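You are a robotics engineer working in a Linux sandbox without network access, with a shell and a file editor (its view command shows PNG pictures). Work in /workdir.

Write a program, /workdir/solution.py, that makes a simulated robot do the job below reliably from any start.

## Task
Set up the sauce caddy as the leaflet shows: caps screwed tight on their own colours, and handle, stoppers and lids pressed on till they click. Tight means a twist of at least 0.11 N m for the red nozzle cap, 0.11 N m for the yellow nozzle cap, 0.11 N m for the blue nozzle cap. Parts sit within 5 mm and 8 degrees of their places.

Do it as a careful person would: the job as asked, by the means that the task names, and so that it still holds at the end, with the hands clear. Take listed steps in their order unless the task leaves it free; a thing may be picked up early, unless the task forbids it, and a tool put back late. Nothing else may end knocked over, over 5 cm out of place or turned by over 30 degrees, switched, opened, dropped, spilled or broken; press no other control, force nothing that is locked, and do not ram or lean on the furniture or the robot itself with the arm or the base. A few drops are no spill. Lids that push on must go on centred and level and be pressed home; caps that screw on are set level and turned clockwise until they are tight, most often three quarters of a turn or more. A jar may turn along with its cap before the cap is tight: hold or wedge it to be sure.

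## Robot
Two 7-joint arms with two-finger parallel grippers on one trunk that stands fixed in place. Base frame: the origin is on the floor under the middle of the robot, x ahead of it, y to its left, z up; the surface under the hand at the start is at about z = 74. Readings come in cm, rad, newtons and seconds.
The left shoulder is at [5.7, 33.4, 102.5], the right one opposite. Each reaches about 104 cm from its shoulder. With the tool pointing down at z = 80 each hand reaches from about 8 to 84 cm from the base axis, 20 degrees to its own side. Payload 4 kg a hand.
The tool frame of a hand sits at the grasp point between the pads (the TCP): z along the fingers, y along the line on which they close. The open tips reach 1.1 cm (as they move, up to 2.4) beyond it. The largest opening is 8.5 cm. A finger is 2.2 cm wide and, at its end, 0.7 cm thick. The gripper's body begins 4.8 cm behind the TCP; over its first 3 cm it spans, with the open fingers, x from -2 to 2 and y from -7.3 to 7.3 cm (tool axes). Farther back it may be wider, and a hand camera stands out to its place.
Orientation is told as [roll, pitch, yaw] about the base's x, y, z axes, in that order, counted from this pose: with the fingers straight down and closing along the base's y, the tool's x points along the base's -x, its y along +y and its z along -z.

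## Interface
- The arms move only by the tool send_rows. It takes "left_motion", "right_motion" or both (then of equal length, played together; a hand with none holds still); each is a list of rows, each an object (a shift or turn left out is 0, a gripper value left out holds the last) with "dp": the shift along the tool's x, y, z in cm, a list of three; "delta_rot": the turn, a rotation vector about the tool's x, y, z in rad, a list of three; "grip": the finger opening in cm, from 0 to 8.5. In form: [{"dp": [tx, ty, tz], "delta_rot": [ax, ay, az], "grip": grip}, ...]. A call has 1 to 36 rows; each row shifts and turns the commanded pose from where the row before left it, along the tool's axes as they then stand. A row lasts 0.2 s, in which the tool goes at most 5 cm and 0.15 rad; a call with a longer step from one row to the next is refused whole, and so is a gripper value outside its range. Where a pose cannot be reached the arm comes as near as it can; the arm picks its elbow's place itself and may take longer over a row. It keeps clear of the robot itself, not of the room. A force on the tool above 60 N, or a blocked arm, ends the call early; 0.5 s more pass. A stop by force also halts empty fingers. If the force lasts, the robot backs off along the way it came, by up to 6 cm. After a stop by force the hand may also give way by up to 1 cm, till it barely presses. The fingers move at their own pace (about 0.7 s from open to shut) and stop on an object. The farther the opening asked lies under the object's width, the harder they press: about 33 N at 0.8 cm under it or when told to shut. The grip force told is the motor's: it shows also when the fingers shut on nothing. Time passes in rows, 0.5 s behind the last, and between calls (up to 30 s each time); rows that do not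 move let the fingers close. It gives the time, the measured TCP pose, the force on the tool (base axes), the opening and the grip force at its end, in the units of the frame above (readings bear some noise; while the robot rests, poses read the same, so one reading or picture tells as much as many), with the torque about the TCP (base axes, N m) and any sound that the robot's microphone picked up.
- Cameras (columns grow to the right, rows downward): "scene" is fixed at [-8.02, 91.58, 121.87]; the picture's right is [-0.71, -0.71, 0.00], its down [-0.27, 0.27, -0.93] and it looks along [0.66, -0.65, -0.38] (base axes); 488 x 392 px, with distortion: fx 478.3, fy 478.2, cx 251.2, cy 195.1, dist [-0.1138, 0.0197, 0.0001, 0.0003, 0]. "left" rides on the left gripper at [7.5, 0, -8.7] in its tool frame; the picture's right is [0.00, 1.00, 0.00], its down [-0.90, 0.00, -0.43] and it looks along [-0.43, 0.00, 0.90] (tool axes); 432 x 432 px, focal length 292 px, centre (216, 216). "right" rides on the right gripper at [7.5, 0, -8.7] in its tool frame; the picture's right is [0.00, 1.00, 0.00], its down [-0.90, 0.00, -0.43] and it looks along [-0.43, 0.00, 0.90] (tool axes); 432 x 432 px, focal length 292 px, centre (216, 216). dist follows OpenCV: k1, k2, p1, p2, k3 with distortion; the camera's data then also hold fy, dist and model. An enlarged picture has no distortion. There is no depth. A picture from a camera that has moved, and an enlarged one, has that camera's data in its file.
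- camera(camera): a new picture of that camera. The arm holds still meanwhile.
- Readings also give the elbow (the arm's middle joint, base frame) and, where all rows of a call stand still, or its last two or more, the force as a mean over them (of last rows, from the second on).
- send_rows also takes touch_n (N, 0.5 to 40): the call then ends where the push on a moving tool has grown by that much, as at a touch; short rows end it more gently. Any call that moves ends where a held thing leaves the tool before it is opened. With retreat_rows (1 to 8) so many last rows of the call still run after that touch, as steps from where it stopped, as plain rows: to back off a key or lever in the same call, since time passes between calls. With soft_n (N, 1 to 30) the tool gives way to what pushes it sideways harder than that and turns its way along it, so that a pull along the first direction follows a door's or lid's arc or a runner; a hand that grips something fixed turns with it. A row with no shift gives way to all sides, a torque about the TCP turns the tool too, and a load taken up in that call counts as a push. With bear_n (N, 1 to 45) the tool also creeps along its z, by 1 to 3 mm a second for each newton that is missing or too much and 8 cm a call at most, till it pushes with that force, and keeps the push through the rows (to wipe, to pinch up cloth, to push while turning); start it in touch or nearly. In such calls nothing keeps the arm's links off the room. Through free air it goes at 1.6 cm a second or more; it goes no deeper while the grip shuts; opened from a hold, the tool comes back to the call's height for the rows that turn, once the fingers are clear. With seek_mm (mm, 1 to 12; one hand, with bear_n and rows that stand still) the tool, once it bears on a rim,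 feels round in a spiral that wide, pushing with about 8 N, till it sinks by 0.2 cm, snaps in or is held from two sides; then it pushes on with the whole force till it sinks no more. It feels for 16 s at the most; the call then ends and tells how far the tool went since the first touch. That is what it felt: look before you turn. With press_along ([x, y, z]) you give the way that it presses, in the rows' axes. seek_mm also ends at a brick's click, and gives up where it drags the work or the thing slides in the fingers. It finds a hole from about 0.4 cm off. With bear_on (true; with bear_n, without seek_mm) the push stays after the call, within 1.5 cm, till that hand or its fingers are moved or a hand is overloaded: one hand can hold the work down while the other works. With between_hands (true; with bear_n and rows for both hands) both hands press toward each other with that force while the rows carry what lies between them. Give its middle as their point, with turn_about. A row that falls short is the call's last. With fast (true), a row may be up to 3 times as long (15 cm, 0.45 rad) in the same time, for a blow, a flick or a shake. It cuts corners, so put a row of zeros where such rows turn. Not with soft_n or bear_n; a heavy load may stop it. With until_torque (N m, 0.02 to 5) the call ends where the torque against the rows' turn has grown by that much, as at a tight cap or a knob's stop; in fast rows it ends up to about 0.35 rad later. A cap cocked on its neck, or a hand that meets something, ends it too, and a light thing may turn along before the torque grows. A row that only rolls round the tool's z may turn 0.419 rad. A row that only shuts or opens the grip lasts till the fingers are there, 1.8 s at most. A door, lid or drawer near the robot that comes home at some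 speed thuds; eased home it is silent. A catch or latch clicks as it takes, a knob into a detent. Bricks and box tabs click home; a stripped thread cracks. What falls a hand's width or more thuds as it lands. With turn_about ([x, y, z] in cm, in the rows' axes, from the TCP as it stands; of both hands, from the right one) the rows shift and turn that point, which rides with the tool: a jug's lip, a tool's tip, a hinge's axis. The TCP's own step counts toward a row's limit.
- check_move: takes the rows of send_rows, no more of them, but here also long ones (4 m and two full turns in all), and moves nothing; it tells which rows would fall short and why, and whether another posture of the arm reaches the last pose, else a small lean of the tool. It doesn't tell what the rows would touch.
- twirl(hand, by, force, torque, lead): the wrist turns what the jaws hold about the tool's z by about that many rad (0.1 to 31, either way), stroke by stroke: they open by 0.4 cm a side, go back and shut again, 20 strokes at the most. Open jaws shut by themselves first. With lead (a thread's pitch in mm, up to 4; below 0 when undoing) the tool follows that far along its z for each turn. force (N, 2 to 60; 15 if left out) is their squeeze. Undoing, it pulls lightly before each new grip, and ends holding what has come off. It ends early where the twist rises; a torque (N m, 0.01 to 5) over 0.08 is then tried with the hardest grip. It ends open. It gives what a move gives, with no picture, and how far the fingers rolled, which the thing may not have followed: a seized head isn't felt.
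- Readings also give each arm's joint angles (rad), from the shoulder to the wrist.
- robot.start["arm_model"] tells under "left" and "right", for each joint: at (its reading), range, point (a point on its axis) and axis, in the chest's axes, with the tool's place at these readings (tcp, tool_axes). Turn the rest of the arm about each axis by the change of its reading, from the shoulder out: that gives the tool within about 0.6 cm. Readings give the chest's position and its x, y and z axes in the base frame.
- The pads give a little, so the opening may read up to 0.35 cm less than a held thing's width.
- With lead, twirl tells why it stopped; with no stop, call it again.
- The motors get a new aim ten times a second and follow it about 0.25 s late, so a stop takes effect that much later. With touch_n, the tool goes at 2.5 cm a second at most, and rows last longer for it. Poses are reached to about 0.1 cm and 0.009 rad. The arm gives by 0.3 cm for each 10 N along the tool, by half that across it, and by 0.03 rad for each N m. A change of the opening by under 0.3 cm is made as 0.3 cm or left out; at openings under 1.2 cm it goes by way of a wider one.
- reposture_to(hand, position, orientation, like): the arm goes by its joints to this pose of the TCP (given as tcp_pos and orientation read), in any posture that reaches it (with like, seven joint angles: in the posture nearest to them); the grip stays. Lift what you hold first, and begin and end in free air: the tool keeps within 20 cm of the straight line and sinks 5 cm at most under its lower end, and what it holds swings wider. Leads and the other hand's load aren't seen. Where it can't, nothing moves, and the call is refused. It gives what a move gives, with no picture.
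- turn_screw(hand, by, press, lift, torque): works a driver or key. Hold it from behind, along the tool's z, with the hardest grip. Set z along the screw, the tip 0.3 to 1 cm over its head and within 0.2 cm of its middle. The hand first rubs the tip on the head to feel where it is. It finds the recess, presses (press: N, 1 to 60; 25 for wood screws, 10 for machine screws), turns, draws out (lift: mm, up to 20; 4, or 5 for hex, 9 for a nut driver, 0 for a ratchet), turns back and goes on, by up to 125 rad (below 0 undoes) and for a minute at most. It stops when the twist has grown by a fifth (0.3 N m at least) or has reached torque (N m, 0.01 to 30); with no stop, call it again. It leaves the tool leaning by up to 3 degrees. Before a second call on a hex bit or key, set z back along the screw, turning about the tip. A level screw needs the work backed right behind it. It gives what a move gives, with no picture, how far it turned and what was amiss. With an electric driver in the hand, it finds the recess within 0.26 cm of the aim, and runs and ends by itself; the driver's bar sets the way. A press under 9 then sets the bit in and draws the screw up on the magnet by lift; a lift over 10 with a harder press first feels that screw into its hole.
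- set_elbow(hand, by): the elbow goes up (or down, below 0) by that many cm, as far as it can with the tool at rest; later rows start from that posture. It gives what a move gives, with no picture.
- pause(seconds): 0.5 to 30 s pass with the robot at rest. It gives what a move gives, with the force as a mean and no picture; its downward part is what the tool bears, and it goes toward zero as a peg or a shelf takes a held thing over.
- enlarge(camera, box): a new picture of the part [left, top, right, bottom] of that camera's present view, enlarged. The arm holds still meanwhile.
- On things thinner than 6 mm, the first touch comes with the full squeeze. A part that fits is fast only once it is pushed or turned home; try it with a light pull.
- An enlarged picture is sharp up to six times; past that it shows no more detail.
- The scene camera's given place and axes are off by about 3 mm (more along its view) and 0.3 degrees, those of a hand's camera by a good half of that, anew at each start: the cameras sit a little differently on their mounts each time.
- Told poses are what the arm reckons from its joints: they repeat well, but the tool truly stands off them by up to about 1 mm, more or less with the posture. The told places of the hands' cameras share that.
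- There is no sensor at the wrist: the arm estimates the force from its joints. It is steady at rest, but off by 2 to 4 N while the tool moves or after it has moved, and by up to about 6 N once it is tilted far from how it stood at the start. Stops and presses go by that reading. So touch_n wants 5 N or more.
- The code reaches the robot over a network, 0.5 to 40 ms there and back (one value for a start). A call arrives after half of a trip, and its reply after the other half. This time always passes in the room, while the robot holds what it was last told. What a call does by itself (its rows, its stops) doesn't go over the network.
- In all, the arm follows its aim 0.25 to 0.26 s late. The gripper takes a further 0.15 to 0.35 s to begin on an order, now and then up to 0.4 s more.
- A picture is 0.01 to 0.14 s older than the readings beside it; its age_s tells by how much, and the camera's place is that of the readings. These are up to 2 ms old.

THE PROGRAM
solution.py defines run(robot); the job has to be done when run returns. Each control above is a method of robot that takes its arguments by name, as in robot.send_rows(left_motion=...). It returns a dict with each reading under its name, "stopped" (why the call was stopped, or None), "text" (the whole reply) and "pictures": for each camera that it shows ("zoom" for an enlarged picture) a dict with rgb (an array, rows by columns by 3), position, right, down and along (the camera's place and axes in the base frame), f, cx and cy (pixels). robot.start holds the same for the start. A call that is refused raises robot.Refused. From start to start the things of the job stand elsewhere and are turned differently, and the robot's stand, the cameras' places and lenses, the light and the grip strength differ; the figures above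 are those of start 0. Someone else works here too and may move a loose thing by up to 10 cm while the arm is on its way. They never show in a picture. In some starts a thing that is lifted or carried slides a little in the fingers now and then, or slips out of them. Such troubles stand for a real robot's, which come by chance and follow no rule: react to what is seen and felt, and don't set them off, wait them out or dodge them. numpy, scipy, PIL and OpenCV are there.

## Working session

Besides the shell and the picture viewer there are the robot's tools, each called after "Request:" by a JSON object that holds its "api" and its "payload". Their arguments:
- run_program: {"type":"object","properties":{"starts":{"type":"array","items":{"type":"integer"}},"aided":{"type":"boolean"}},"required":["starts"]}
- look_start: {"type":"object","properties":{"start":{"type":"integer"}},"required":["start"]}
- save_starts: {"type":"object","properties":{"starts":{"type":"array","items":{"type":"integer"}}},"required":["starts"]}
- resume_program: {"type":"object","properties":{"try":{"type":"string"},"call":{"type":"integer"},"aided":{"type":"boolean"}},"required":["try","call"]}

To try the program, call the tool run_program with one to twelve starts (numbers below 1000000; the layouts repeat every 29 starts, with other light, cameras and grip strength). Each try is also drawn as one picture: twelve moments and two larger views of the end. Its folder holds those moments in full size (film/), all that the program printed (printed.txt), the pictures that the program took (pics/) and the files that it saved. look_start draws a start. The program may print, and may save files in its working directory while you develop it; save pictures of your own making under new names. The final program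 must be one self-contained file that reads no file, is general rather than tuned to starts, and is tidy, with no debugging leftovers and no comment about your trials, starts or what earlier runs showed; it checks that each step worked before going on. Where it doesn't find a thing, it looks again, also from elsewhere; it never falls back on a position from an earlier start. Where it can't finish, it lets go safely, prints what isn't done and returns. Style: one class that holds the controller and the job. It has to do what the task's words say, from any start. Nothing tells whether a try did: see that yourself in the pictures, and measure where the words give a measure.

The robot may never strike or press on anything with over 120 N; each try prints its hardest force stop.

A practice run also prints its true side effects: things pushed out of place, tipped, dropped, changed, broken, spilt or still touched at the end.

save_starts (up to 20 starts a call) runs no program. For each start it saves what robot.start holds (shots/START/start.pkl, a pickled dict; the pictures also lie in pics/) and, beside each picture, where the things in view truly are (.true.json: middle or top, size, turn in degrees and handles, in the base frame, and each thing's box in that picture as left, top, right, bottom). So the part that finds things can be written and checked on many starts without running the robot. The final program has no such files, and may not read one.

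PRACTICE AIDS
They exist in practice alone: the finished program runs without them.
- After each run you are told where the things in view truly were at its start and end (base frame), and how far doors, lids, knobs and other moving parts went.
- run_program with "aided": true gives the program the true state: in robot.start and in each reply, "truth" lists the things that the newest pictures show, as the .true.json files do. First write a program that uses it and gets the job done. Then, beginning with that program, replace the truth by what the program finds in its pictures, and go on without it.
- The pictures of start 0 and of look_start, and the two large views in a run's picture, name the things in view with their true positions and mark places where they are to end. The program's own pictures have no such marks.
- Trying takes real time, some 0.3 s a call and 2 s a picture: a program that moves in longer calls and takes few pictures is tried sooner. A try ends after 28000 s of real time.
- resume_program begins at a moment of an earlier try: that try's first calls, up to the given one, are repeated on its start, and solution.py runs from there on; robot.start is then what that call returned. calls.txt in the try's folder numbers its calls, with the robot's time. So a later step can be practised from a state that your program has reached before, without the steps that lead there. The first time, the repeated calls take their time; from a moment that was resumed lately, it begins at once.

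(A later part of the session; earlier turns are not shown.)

```bash
cd /workdir && ls && ls dev && cat dev/opt.json && wc -l dev/{core,parts,kin,head,arm,see,plan,job}.py
```

```text
dev
pics
runs
shots
solution.py
start0
__pycache__
arm.py
build.py
built.py
core.py
dv.py
e1.py
ed.py
good_015.py
head.py
job.py
kin.py
layouts.py
lib0.py
lib1.py
lint.py
opt.json
parts.py
pic.py
plan.py
rep.py
see.py
see_old.txt
seq.py
sheet.py
survey0.py
t_all.py
t_case.py
t_casekin.py
t_drop.py
t_dry.py
t_fits.py
t_held.py
t_kin.py
t_leaf.py
t_lying.py
t_plan.py
t_round.py
t_seek.py
t_stop.py
t_survey.py
t_tune.py
t_why.py
tail.py
trace_tools.py
v018
v020
vis0.py
{"draw":0,"setbacks":10,"drop":{"seed":3,"h":[2,16],"tilt":[0,0.04],"more":1,"p":{"divider":0.7,"handle":0.5,"bottle":0.5,"cap":0.6,"bottle+":0.3,"stopper":0.7,"shaker":0.6,"jar":0.6,"lid":0.7}}}
  441 dev/core.py
  108 dev/parts.py
  147 dev/kin.py
   53 dev/head.py
  168 dev/arm.py
  356 dev/see.py
  197 dev/plan.py
  358 dev/job.py
 1828 total
```

```bash
cd /workdir && cat dev/job.py
```

```text
    # ------------------------------------------------------------ handling

    def reach_for(self, part, move, opening, short=0.0):
        """Brings the hand to the part, checking on the way. Returns the pose, or None if the part was elsewhere."""
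        hand, planned = move.hand, part.T
        self.use(hand)
        self.travel(hand, self.standoff(hand, move.tool), opening)
        view = self.look(hand)
        near = [] if any(self.held.values()) else self.loose(part)
        for each in [part, *(other for other in near if self.match(other, other.T, [view]) < 0.35)]:
            if not self.refit(each, view):
                self.relocate(each)
                return None
        tool = spun_like(part, part.T, planned) @ inverse(planned) @ move.tool
        if self.glide(hand, backed(tool, STANDOFF - 2), backed(tool, short), pace=1, touch_n=10):
            raise RuntimeError(f"the fingers met something at the {part.name}")
        self.align(hand, backed(tool, short))
        return tool

    def close_on(self, hand, part, width):
        opening = self.opening(hand)
        self.grip(hand, 0)
        if not width - 0.45 < self.opening(hand) < width + 0.5:
            self.grip(hand, opening)
            raise RuntimeError(f"the fingers missed the {part.name}")
        local = inverse(self.tcp(hand)) @ part.T
        local = local if by_edges(part, width) else squeezed(part, local)
        return Record(part=part, width=width, source=part.T, grasped=local, local=local)

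    def pick(self, part, move):
        """Lifts the part or takes it from the other hand. Tells whether it was where the move was planned for."""
        hand, giver = move.hand, OTHER[move.hand]
        tool = self.reach_for(part, move, move.opening, -0.4 * by_edges(part, move.width))
        if tool is None:
            return False
        load = self.close_on(hand, part, move.width)
        if self.held[giver]:
            self.hand_over(giver, load)
            self.glide(giver, backed(self.tcp(giver), 10), pace=2)
            self.park(giver)
        else:
            self.held[hand], mounted, part.mounted = load, part.mounted, False
            lifted = raised(tool, max(rise_from(part, part.T), 2.5))
            if self.glide(hand, lifted, pace=1, touch_n=14) or self.tcp(hand)[2, 3] < lifted[2, 3] - 1:
                self.glide(hand, tool, pace=0.5, touch_n=8)
                self.held[hand], part.mounted = None, mounted
                self.update(part, load.source)
                self.grip(hand, move.width + 0.8)
                raise RuntimeError(f"the {part.name} is stuck")
        return True

    def hand_over(self, giver, load):
        """Leaves the load to the other hand, which has closed on it."""
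        given, self.held[giver] = self.held[giver], None
        self.held[OTHER[giver]], load.source = load, given.source
        self.grip(giver, given.width + 2.5)

    def take_over(self, hand, part):
        """Has this hand take the part that the other one holds out, and seat it."""
        move = self.best_move(part, part.T, [(seat_of(part), 0)], hands=[hand], giver=[self.solid_of(OTHER[hand])])
        if move is None:
            raise RuntimeError(f"the {hand} hand cannot take the {part.name} over")
        self.pick(part, move)
        self.place(hand)

    def place(self, hand, goal=None):
        """Puts the part in the hand at the goal or, with none, on its seat, and lets go of it."""
        load = self.held[hand]
        part, seating = load.part, goal is None
        for _ in range(3):
            goal = seat_of(part) if seating else goal
            rise, (_, tool) = rise_from(part, goal), self.best_place(hand, part, goal, load.local, load.width)
            if tool is None:
                raise RuntimeError(f"the {part.name} cannot be put down as it is held")
            balls = self.body(load.width, part, load.local)
            self.travel(hand, self.ready_above(hand, tool, balls, rise, self.obstacles(*self.stack(part))))
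            view, before = self.look(hand), load.local
            self.refit_load(hand, view)
            if seating and not self.refit(part.base, view):
                self.relocate(self.tray)
            elif norm(offset(load.local, before)[3:]) < 0.1:
                break
        else:
            raise RuntimeError(f"the {part.name} and its place do not keep still")
        self.lower(hand, tool, None if seating else goal)
        self.release(hand, seating)

    def lower(self, hand, planned, spot):
        """Lowers the part in the hand, by sight and by touch, on to the spot or, with none, its seat."""
        load = self.held[hand]
        part = load.part
        slack = 1.3 if spot is not None or part.base is self.tray else 0.45

        def aim():
            goal = seat_of(part) if spot is None else spot
            return spun_like(part, goal, planned @ load.local) @ inverse(load.local), rise_from(part, goal)

        tool, rise = aim()
        path = [raised(tool, self.tcp(hand)[2, 3] - tool[2, 3]), raised(tool, rise)]
        for attempt in range(4):
            self.glide(hand, *path, pace=1, touch_n=8)
            if spot is None:
                view = self.look(hand)
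                self.refit_load(hand, view)
                self.refit(part.base, view)
            tool, rise = aim()
            self.align(hand, raised(tool, rise))
            self.glide(hand, raised(tool, -0.8), pace=0.5, touch_n=7)
            if self.tcp(hand)[2, 3] > tool[2, 3] + slack and attempt:
                self.bear(hand, 10, seek_mm=4)
                self.bear(hand, 2)
            if self.tcp(hand)[2, 3] < tool[2, 3] + slack:
                return
            path = [raised(self.tcp(hand), tool[2, 3] + rise - self.tcp(hand)[2, 3])]
        raise RuntimeError(f"the {part.name} does not go into its place")

    def bear(self, hand, force, **options):
        self.send(hand, [{}] * 5, bear_n=force, press_along=(-self.tcp(hand)[2, :3]).tolist(), **options)

    def release(self, hand, seating):
        """Opens the hand, draws it back and checks that the part stays as it was put."""
        load, self.held[hand] = self.held[hand], None
        part, T = load.part, load.part.T
        seat = spun_like(part, seat_of(part), T)
        self.update(part, pose((*T[:2, 3], seat[2, 3]), seat[:3, :3]) if seating else self.settled(part, T))
        self.grip(hand, load.width + 0.8)
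        self.glide(hand, self.standoff(hand, self.tcp(hand)), pace=1.5)
        view = self.look(hand)
        if seating:
            self.refit(part.base, view)
            seat = spun_like(part, seat_of(part), T)
        stayed = self.refit(part, view) and not (seating and norm(part.T[:2, 3] - seat[:2, 3]) > 0.7)
        if seating and (part.base is not self.tray or not is_round(part) or not stayed):
            self.update(part, seat)
        part.mounted = seating
        if not stayed:
            self.relocate(part)

    def make_room(self, part):
        """Sets aside the loose part that crowds this one most."""
        points, loose = apply(part.T, part.skin), filter(is_round, self.loose(part))
        for other in sorted(loose, key=lambda other: distance(other.shape, other.T, points).min() / other.shape.bound):
            if distance(other.shape, other.T, points).min() < 1.5 * other.shape.bound:
                spots = [(spot, 0) for spot in self.free_spots(other) if norm(spot[:3, 3] - middle_of(part)) > 18]
                move = self.best_move(other, other.T, spots[:6])
                if move:
                    return self.pick(other, move) and self.place(move.hand, move.goal)
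        raise RuntimeError(f"no grasp takes the {part.name} to its place")

    def bring(self, part):
        """Seats the part, by way of a free spot if it has to be stood up or handed on."""
        for _ in range(5):
            if part.mounted:
                break
            if is_tiny(part):
                self.check_hole(part)
            elif part.shape is DIVIDER and self.setbacks:
                self.check_notch(part)
            move, snaps = self.next_move(part), self.snaps
            if move is None:
                self.make_room(part)
            if move is None or not self.pick(part, move):
                continue
            if move.goal is None:
                self.travel(move.hand, meeting(move.hand, move.local[:3, 2]))
                self.refit_load(move.hand, self.look(move.hand))
                self.take_over(OTHER[move.hand], part)
            else:
                self.place(move.hand, None if is_seat(move.goal) else move.goal)
            part.fast = part.mounted and self.snaps > snaps
        if not part.mounted:
            raise RuntimeError(f"the {part.name} could not be brought to its place")

    def press(self, part):
        """Presses the part with shut fingers, harder and harder, till it clicks."""
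        move = self.best_press(part)
        hand, snaps = move.hand, self.snaps
        tool = self.reach_for(part, move, 0, short=0.6)
        if tool is None:
            raise RuntimeError(f"the {part.name} has left its place")
        self.glide(hand, backed(tool, 0.1), raised(tool, -0.8), pace=0.5, touch_n=6)
        for force in (18, 30, 45):
            if self.snaps == snaps:
                self.bear(hand, force)
        if self.snaps == snaps:
            self.glide(hand, raised(self.tcp(hand), -0.6), pace=0.2)
        self.bear(hand, 2)
        self.glide(hand, raised(self.tcp(hand), 4), pace=1.5)
        part.fast = self.snaps > snaps
        if not part.fast:
            raise RuntimeError(f"the {part.name} did not click")

    def start_thread(self, cap):
        """Turns the cap, in short strokes, far enough for the bottle to hang by it."""
        move = self.best_stroke(cap)
        hand, opening = move.hand, cap.holds[0][0] + 0.8
        tool = self.reach_for(cap, move, opening)
        if tool is None:
            raise RuntimeError(f"the {cap.name} has left its place")
        for _ in range(int(np.ceil(3.4 / move.arc))):
            self.close_on(hand, cap, cap.holds[0][0])
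            axis, start = pose(cap.T[:3, 3]), self.tcp(hand)
            turned = [axis @ upright((0, 0, 0), -arc) @ inverse(axis) @ start
                      for arc in np.linspace(0, move.arc, int(move.arc / 0.145) + 2)]
            stroke, back = steps([start, *(raised(T, -0.7) for T in turned), turned[-1]], 0.8, 0.148), turned[::-1]
            if self.send(hand, rows(stroke) + [{}, {"grip": opening}] + rows(back) + [{}]):
                raise RuntimeError(f"the hand met something while turning the {cap.name}")
            sunk = LEAD * move.arc / (2 * np.pi)
            tool, cap.T = raised(tool, -sunk), raised(cap.T, -sunk)
            self.align(hand, tool)
        self.glide(hand, self.standoff(hand, tool), pace=2)

    def check_hanging(self, hand, cap):
        """Makes sure that the bottle has come up with the cap that the hand has lifted."""
        load, bottle, view = self.held[hand], cap.base, self.look(hand)
        found = [find_edges(view, bottle.shape, T, 0.3, self.others(bottle)) for T in (bottle.T, load.source)]
        hanging, standing = (edges.say @ edges.confirmed / (edges.say.sum() + 2) for edges in found)
        if standing > hanging + 0.2:
            local = inverse(self.tcp(hand)) @ cap.T
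            bottle.T, bottle.mounted, cap.mounted = load.source, True, False
            self.held[hand] = Record(part=cap, width=load.width, source=bottle.T @ cap.seat, grasped=local, local=local)
            raise RuntimeError(f"the {cap.name} has not caught its thread")

    def tighten(self, hand, cap):
        """Has the other hand take the bottle by its body while this one turns the cap tight."""
        helper, load, bottle = OTHER[hand], self.held[hand], cap.base
        side = grasp(bottle, SIDE_HOLDS[0], -np.pi / 2)
        station = meeting(helper) @ inverse(side)
        poses = [station @ spin @ inverse(load.local) for spin in spins()]
        self.travel(hand, min(poses, key=lambda T: strain(hand, T) + 0.1 * norm(offset(T, self.tcp(hand))[3:])))
        self.refit_load(hand, self.look(hand))
        self.reach_for(bottle, Record(hand=helper, tool=spun_like(bottle, bottle.T, station) @ side), 8.5)
        self.hand_over(hand, self.close_on(helper, bottle, SIDE_HOLDS[0][0]))
        level = grasp(cap, cap.holds[0], 0)
        self.glide(hand, spun_like(cap, cap.T, self.tcp(hand) @ inverse(level)) @ level, pace=1)
        for _ in range(3):
            self.call("twirl", hand=hand, by=9, force=15, torque=0.25, lead=10 * LEAD)
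            cap.fast = self.twist_test(hand) > TIGHT
            if cap.fast:
                break
        cap.T = bottle.T @ pose(Z * CAP_HOME)
        self.glide(hand, backed(self.tcp(hand), STANDOFF), pace=2)

    def twist_test(self, hand):
        """The twist that the other hand bears when this one turns the cap a little further."""
        holder = f"{OTHER[hand]}_torque"
        self.grip(hand, 3.5)
        rest, twist = self.call("pause", seconds=1)[holder][2], 0
        for _ in range(6):
            self.send(hand, [{"delta_rot": [0, 0, 0.04]}, {}])
            twist = rest - self.call("pause", seconds=0.5)[holder][2]
            if twist > TIGHT:
                break
        self.grip(hand, 5.8)
        return twist

    def screw(self, cap):
        bottle = cap.base
        self.start_thread(cap)
        move = self.best_move(bottle, bottle.T, [(seat_of(bottle), 0)])
        if move is None or not self.pick(bottle, move):
            raise RuntimeError(f"the {bottle.name} cannot be lifted by its cap")
        self.check_hanging(move.hand, cap)
        self.tighten(move.hand, cap)
        self.take_over(move.hand, bottle)
        if not cap.fast:
            raise RuntimeError(f"the {cap.name} does not get tight")

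    # ------------------------------------------------------------ the job

    def install(self, part):
        """Brings the part to its seat and fastens it. After a setback it first sees where things are."""
        for each in (part.base, part):
            if each is part or each is not self.tray and not each.mounted:
                if self.setbacks or each.lost or each.T is None:
                    self.relocate(each, self.setbacks > 1)
                self.bring(each)
        if not is_done(part):
            getattr(self, part.fastening)(part)

    def put_down(self, hand, last_resort):
        """Gets rid of the part in the hand: back where it came from, on a free spot or by way of the other hand."""
        load = self.held[hand]
        part, spots = load.part, self.free_spots(load.part)[:4]
        lying = [resting(part.shape, turn(Y * np.pi / 2), *spot[:2, 3], BOARD) for spot in spots]
        lying += [T @ pose(axes=turn(X * k * np.pi / 4)) for T in lying for k in range(1, 8)]
        for goal in [load.source, *spots] + [self.settled(part, T) for T in lying] * last_resort:
            if self.best_place(hand, part, goal, load.local, load.width)[1] is not None:
                return self.place(hand, None if is_seat(goal) else goal)
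        self.take_over(OTHER[hand], part)

    def recover(self, last_resort=False):
        """Draws the empty hands clear and puts down what a hand holds."""
        for hand in SIDE:
            if not self.held[hand] and not self.parked[hand] and self.tcp(hand)[2, 3] < 100:
                self.grip(hand, self.opening(hand) + 0.6)
                self.glide(hand, backed(self.tcp(hand), 6), pace=1.5)
        for hand in SIDE:
            if self.held[hand]:
                self.use(hand)
                self.put_down(hand, last_resort)

    def attempt(self, action, *arguments):
        """Tells whether the action went through."""
        try:
            action(*arguments)
            return True
        except (RuntimeError, self.robot.Refused) as trouble:
            print(f"Setback: {trouble}.")
            return False

    def persist(self, part):
        for count in range(5):
            self.setbacks = count
            if self.attempt(self.install, part):
                return
            if not any(self.attempt(self.recover, last_resort) for last_resort in (False, False, True)):
                raise RuntimeError("the hands cannot be freed")

    def inspect(self):
        """Looks the caddy over for parts that have come off again."""
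        views = self.look_round(self.tray)
        self.refit(self.tray, *views)
        for part in self.parts:
            if is_done(part) and self.match(part, part.T, views) < 0.4:
                self.identify(part, views)

    def assemble(self):
        self.survey()
        for _ in range(2):
            for part in self.parts:
                if not is_done(part) and (part.base is self.tray or is_done(part.base)):
                    self.persist(part)
            self.attempt(self.inspect)
            if all(map(is_done, self.parts)):
                break

    def withdraw(self, hand):
        """Sets down what the hand still holds, by touch alone, and takes the hand away."""
        if self.held[hand]:
            spot = self.free_spots(self.held[hand].part)[0]
            self.travel(hand, pose((*spot[:2, 3], 100), self.tcp(hand)[:3, :3]))
            self.glide(hand, raised(self.tcp(hand), -25), pace=1, touch_n=8)
            self.held[hand] = None
            self.grip(hand, self.opening(hand) + 1.5)
        self.park(hand)

    def run(self):
        self.attempt(self.assemble)
        for hand in SIDE:
            self.attempt(self.withdraw, hand)
        undone = [part.name for part in self.parts if not is_done(part)]
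        print(f"Not done: {', '.join(undone)}." if undone else "The caddy is set up.")


def run(robot):
    SauceCaddy(robot).run()
```

```bash
cd /workdir && cat dev/parts.py dev/head.py dev/arm.py
```

```text
# ---------------------------------------------------------------- the job's things

def thing(name, shape, holds=(), base=None, seat=(0, 0, 0), yaw=0.0, entry=4.0, fastening=None, edge_holds=()):
    """Something on the table, at the pose T once it is found.

    Each hold is a width, the lowest height of the pads and how far tilted fingers may pass the middle.
    An edge hold, for a plate that lies flat, is the y and z of a place on it and its width there.
    The seat is the thing's place on its base, and the entry is how deep it goes in there.
    """
    return Record(name=name, shape=shape, skin=cloud(shape.pieces, 0.6), holds=holds, base=base, entry=entry,
                  seat=upright(seat, yaw), fastening=fastening, edge_holds=edge_holds, T=None, mounted=False, fast=False, lost=False)


def leaflet_steps(tray):
    """The parts in the leaflet's order. The tray's x points to its back row and its y to the left."""
    sauces = [("peanut", "tan", "yellow", 0), ("chilli", "red", "red", PITCH), ("soy", "brown", "blue", -PITCH)]
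    toppings = [("green", PITCH), ("pink", -PITCH)]
    dividers = [thing(f"{side} divider", DIVIDER, [(0.4, 2.1, 0), (0.4, 3.35, 0), (0.4, 2.1, -7.5)], tray, (0, y / 2, FLOOR), np.pi / 2,
                      edge_holds=[(at, 2, 4) for at in (4.5, -4.5, 2.3, -2.3, 0, 5.7, -5.7)]) for side, y in (("left", PITCH), ("right", -PITCH))]
    handle = thing("handle", HANDLE, [(0.6, 10.5, 0), (0.6, 11.7, 0)], tray, (0, 0, FLOOR), fastening="press",
                   edge_holds=[(at, 2, 4) for at in (7.45, -7.45, 8.4, -8.4)])
    bottles = [thing(f"{sauce} bottle", bottle_shape(body, colour), [(2.92, 10.7, 0.5), (4.96, 7, 1.2), *SIDE_HOLDS],
                     tray, (ROW, y, FLOOR)) for sauce, body, colour, y in sauces]
    caps = [thing(f"{colour} cap", cap_shape(colour), [(3.78, 0.3, 0.5)], bottle, (0, 0, 11.1), entry=0.9,
                  fastening="screw") for bottle, (_, _, colour, _) in zip(bottles, sauces)]
    stoppers = [thing(f"{colour} stopper", stopper_shape(colour), [(1.65, 0.3, 0.6), (1.65, -0.3, 0.6)], cap, (0, 0, 2.75),
                      entry=1.5, fastening="press") for cap, (_, _, colour, _) in zip(caps, sauces)]
    shaker = thing("shaker", SHAKER, [(4.56, 6.2, 0.6), (4.56, 4.6, 1.4), (4.56, 2, 1.2)], tray, (-ROW, 0, FLOOR))
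    jars = [thing(f"{colour} jar", jar_shape(colour), [(4.88, 4.3, 1.0), (4.36, 5.7, 0.5), (4.88, 3, 1.2), (4.88, 1, 1.2)], tray,
                  (-ROW, y, FLOOR)) for colour, y in toppings]
    lids = [thing(f"{colour} lid", lid_shape(colour), [(5.04, 0.3, 0.5)], jar, (0, 0, 5.7), entry=1.2,
                  fastening="press") for jar, (colour, _) in zip(jars, toppings)]
    return [*dividers, handle, *bottles, *caps, *stoppers, shaker, *jars, *lids]


def is_done(part):
    return part.mounted and (part.fast or not part.fastening)


def is_round(item):
    return item.shape.profile is not None


def is_tiny(item):
    return item.shape.bound < 2


def is_dull(item):
    return item.shape.colours[0] in ("steel", "black", "brown")


def resting(shape, axes, x, y, ground):
    """The pose in which the shape, turned this way, rests on the ground with its middle over x, y."""
    middle = axes @ shape.middle
    return pose((x - middle[0], y - middle[1], ground - (shape.corners @ axes[2]).min()), axes)


def turned_over(item):
    """The motion, in the item's frame, that swaps its top and its bottom."""
    return pose(2 * item.shape.middle, turn(X * np.pi))


def seat_of(part):
    return part.base.T @ part.seat


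def middle_of(item):
    return apply(item.T, item.shape.middle)


def top_of(item):
    """A few points on the item's upper end."""
    points = item.skin[item.skin[:, 2] > item.skin[:, 2].max() - 2.5]
    return points[::len(points) // 40 + 1]


def shows_hole(view, stopper):
    """Whether the stopper's end that faces the camera has a dark middle within a bright rim."""
    axis, ray = stopper.T[:3, 2], view.T[:3, 3] - middle_of(stopper)
    frame = np.array([axis * np.sign(axis @ ray), unit(np.cross(axis, ray)), Z])
    points = middle_of(stopper) + box((0.88, 1, 1.12), (-0.65, -0.25, 0, 0.25, 0.65), (0,)) @ frame
    values = sample(cv2.GaussianBlur(view.image, None, 2), project(view, points.reshape(3, 5, 3))).max(2)
    return (values[:, 1:4].mean(1) < 0.8 * values[:, ::4].min(1)).any()


def tilt_of(T):
    return np.arccos(np.clip(T[2, 2], -1, 1))


def leans(T):
    return abs(np.sin(2 * tilt_of(T))) > 0.1


def is_seat(T):
    """Whether a part at T stands in the caddy rather than on the board or the table."""
    return T[2, 3] > BOARD + FLOOR / 2 and tilt_of(T) < 0.1


def rise_from(part, T):
    """How far straight up the part must go from T to be free."""
    return part.entry + 0.7 if is_seat(T) else 1.0 if is_round(part) else 2.5


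def rest_doubt(T, slack):
    """The likely error of a resting thing's pose along and about the base's axes."""
    return (slack, slack, 0.1, 0.05, 0.05, 0.2) if leans(T) else (slack, slack, 0.02, 0.002, 0.002, 0.2)


class SauceCaddy:
    """Finds the caddy's parts with the hand cameras and puts them together."""

    def __init__(self, robot):
        self.robot, self.state = robot, dict(robot.start)
        self.mount_error = {hand: np.zeros(6) for hand in SIDE}
        self.held, self.parked = dict.fromkeys(SIDE), dict.fromkeys(SIDE, False)
        self.random, self.setbacks, self.snaps = np.random.default_rng(0), 0, 0
        self.white = None
        self.board = thing("board", slab(2 * BOARD_SIZE[0], 2 * BOARD_SIZE[1], BOARD - TABLE, "white"))
        self.leaflet = thing("leaflet", slab(0.3, 42, 30, "white"))
        self.tray = thing("tray", tray_shape())
        self.parts = leaflet_steps(self.tray)
        self.fixtures, self.barred = [], []

    def opening(self, hand):
        return float(np.clip(self.state[f"{hand}_gripper_width"], 0, 8.5))

    def joints(self, hand):
        return np.array(self.state[f"{hand}_joint angles"])

    def solid_of(self, hand):
        return gripper(round(self.opening(hand), 1)).whole, self.tcp(hand)

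    def known(self, *excluded):
        return [item for item in (self.leaflet, self.tray, *self.parts)
                if item.T is not None and not any(item is other for other in excluded)]

    def loose(self, *excluded):
        return [part for part in self.known(self.leaflet, self.tray, *excluded) if not (part.mounted or part.lost)]

    def others(self, *excluded):
        return [(item.shape, item.T) for item in self.known(*excluded)]

    def stack(self, item):
        """The item with all that is mounted on it."""
        return [item] + [each for part in self.parts if part.mounted and part.base is item for each in self.stack(part)]

    def skin_of(self, item):
        """Points in the item's frame all over it and what is mounted on it."""
        return np.vstack([apply(inverse(item.T) @ each.T, each.skin) for each in self.stack(item)])

    def root(self, item):
        """The bottle or jar that the item is mounted on, or else the item itself."""
        return self.root(item.base) if item.mounted and item.base is not self.tray else item

    def update(self, item, T):
        """Notes the item's new pose. What is mounted on it goes along."""
        for each in self.stack(item)[1:]:
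            each.T = T @ inverse(item.T) @ each.T
        item.T = T

    # ------------------------------------------------------------ moving

    def tcp(self, hand):
        axes = Rotation.from_euler("xyz", self.state[f"{hand}_orientation"]).as_matrix() * (-1, 1, -1)
        return pose(self.state[f"{hand}_tcp_pos"], axes)

    def call(self, control, **arguments):
        """Runs one of the robot's controls and keeps track of the readings and of what the hands hold."""
        reply = getattr(self.robot, control)(**arguments)
        self.state.update(reply)
        self.snaps += "snap" in reply["text"]
        for hand, load in self.held.items():
            if load:
                self.update(load.part, self.tcp(hand) @ load.local)
                if self.opening(hand) < load.width * 0.5 or f"({hand} hand): the held thing left" in reply["text"]:
                    self.held[hand] = None
                    self.update(load.part, self.settled(load.part, load.part.T))
                    raise RuntimeError(f"the {load.part.name} slipped out of the hand")
        return reply

    def send(self, hand, moves, **options):
        """Plays the rows and returns the reason if they were stopped."""
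        for first in range(0, len(moves), 36):
            reply = self.call("send_rows", **{f"{hand}_motion": moves[first:first + 36]}, **options)
            if "out of reach" in reply["text"]:
                raise RuntimeError(f"the {hand} arm fell short of a pose")
            if reply["stopped"]:
                return reply["stopped"]
        return None

    def reachable(self, hand, path):
        kept = path[:-1][::len(path) // 30 + 1] + path[-1:]
        return "every row is in reach" in self.robot.check_move(**{f"{hand}_motion": rows(kept)})["text"]

    def glide(self, hand, *poses, pace=4.0, **options):
        """Moves straight through the poses, at this pace in cm a row. Returns the reason if it was stopped."""
        path = feasible(hand, steps([self.tcp(hand), *poses], pace, 0.035 * pace))
        if not self.reachable(hand, path):
            raise RuntimeError(f"a pose is out of the {hand} arm's reach")
        return self.send(hand, rows(path) + [{}], **options)

    def align(self, hand, T):
        """Corrects the last bit of the way to a pose close by."""
        for _ in range(3):
            error = offset(T, self.tcp(hand))
            if norm(error[:3]) < 0.08 and norm(error[3:]) < 0.012:
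                break
            if self.send(hand, rows(steps([self.tcp(hand), T], 1, 0.05)) + [{}]):
                raise RuntimeError(f"the {hand} hand met something")

    def grip(self, hand, opening):
        self.send(hand, [{"grip": float(np.clip(opening, 0, 8.5))}])

    def body(self, opening, part=None, local=None):
        """Balls in the tool's frame that cover the hand and the part, if any, that it holds in the local pose."""
        balls = gripper(round(min(opening, 8.5), 1)).balls
        return np.vstack([balls, np.pad(apply(local, self.skin_of(part)), ((0, 0), (0, 1)))]) if part else balls

    def obstacles(self, *excluded):
        return self.fixtures + self.others(*excluded)

    def gaps(self, balls, T, obstacles):
        """The room between the balls and the table, the board and each obstacle near them."""
        points, radii = apply(T, balls[:, :3]), balls[:, 3]
        found = [(points[:, 2] - radii).min() - TABLE, 3.0]
        for i, (shape, place) in enumerate([(self.board.shape, self.board.T), *obstacles]):
            if place is not None:
                corners = apply(place, shape.corners)
                near = ((points > corners.min(0) - 3) & (points < corners.max(0) + 3)).all(1)
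                if near.any():
                    found.append((distance(shape, place, points[near]) - radii[near]).min())
                    found[1] = found.pop() if i == 0 else found[1]
        return np.array(found)

    def room(self, hand):
        """The balls that cover the hand and its load, and a function that tells the least room round them at a pose."""
        load = self.held[hand]
        balls = self.body(self.opening(hand), *((load.part, load.local) if load else ()))
        obstacles = self.obstacles(*self.stack(load.part) if load else ()) + [self.solid_of(OTHER[hand])]
        return balls, lambda T: self.gaps(balls, T, obstacles).min()

    def routes(self, hand, goal):
        """The ways to the goal that keep clear of things: straight if it is near, else up, across and down."""
        start, (balls, room) = self.tcp(hand), self.room(hand)
        first, last = (min(room(T), 1.2) - 0.15 for T in (start, goal))

        def clear(poses, needed):
            return all(room(within_reach(hand, T)) > needed for T in steps(poses, 1.5, 0.1))

        def above(T, extra):
            lowest = (apply(T, balls[:, :3])[:, 2] - balls[:, 3]).min()
            return within_reach(hand, raised(T, max(CRUISE + extra - lowest, 0)))

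        step = offset(goal, start)
        if norm(step[:2]) < 8 and norm(step[3:]) < 0.8 and clear([start, goal], min(first, last)):
            yield [start, goal]
        joints = posture(hand, goal)
        roll = 0 if joints is None else SIDE[hand] * (joints[6] - self.joints(hand)[6])
        for way in (0, 1):
            for extra, detour in ((0, 0), (5, 0), (0, 14), (11, 0), (8, 24)):
                a, b = above(start, extra), above(goal, extra)
                across = twisting(a, b, sorted(twists(a, b), key=lambda twist: abs(twist - roll))[way])
                across = steps(across, 5, 0.3)
                for t, T in zip(np.linspace(0, np.pi, len(across)), across):
                    T[:2, 3] += unit((HUB * (1, SIDE[hand], 1) - T[:3, 3])[:2]) * detour * np.sin(t)
                if clear(across, 1.0) and clear([start, a], first) and clear([b, goal], last):
                    yield [start, *across, goal]

    def travel(self, hand, goal, opening=None):
        """Brings the hand to the goal through free air, with the other arm out of the way."""
        if opening is not None and abs(opening - self.opening(hand)) > 0.3:
            self.grip(hand, opening)
        if not self.follow(hand, goal):
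            self.barred.append((hand, goal))
            self.reposture(hand, goal)
            if not self.follow(hand, goal):
                raise RuntimeError(f"the {hand} hand finds no way to its goal")
            self.barred.pop()

    def follow(self, hand, goal):
        """Takes the first route that the arm can follow with its elbow up. Tells whether it got to the goal."""
        for route in self.routes(hand, goal):
            path = feasible(hand, steps(route, 4.5, 0.135))
            if keeps_posture(hand, path, self.joints(hand)) and self.reachable(hand, path):
                break
        else:
            return False
        self.parked[hand], count = False, 35 if min(map(tilt_of, path)) > np.pi - 0.5 else 7
        for first in range(0, len(path) - 1, count):
            leg = path[first:first + count + 1]
            if first and not self.reachable(hand, leg):
                return False
            if self.send(hand, rows(leg) + [{}]):
                raise RuntimeError(f"the {hand} hand met something on its way")
            self.lift_elbow(hand, leg[-1])
        return True

    def lift_elbow(self, hand, T):
        joints = posture(hand, T)
        sag = 0 if joints is None else UPPER_ARM * (np.cos(joints[1]) - np.cos(self.joints(hand)[1]))
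        if sag > 3:
            self.call("set_elbow", hand=hand, by=min(sag, 40))

    def reposture(self, hand, like):
        """Goes to free air and there takes up a posture that suits the given pose."""
        hub = HUB * (1, SIDE[hand], 1)
        if not self.follow(hand, pose(hub, self.tcp(hand)[:3, :3])):
            self.follow(hand, within_reach(hand, raised(self.tcp(hand), hub[2] - self.tcp(hand)[2, 3])))
        self.assume(hand, pose(hub, like[:3, :3]))

    def assume(self, hand, T):
        joints = posture(hand, T)
        self.call("reposture_to", hand=hand, position=T[:3, 3].tolist(), **{} if joints is None else {"like": joints.tolist()},
                  orientation=Rotation.from_matrix(T[:3, :3] * (-1, 1, -1)).as_euler("xyz").tolist())

    def park(self, hand):
        if not self.parked[hand]:
            rest = downward((30, 54 * SIDE[hand], 108), 1.6 * SIDE[hand])
            self.travel(hand, rest)
            if np.abs(posture(hand, rest) - self.joints(hand)).max() > 0.4:
                self.assume(hand, rest)
            self.parked[hand] = True

    def use(self, hand):
        """Gets the other arm out of the way, unless it holds something."""
        if not self.held[OTHER[hand]]:
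            self.park(OTHER[hand])
```

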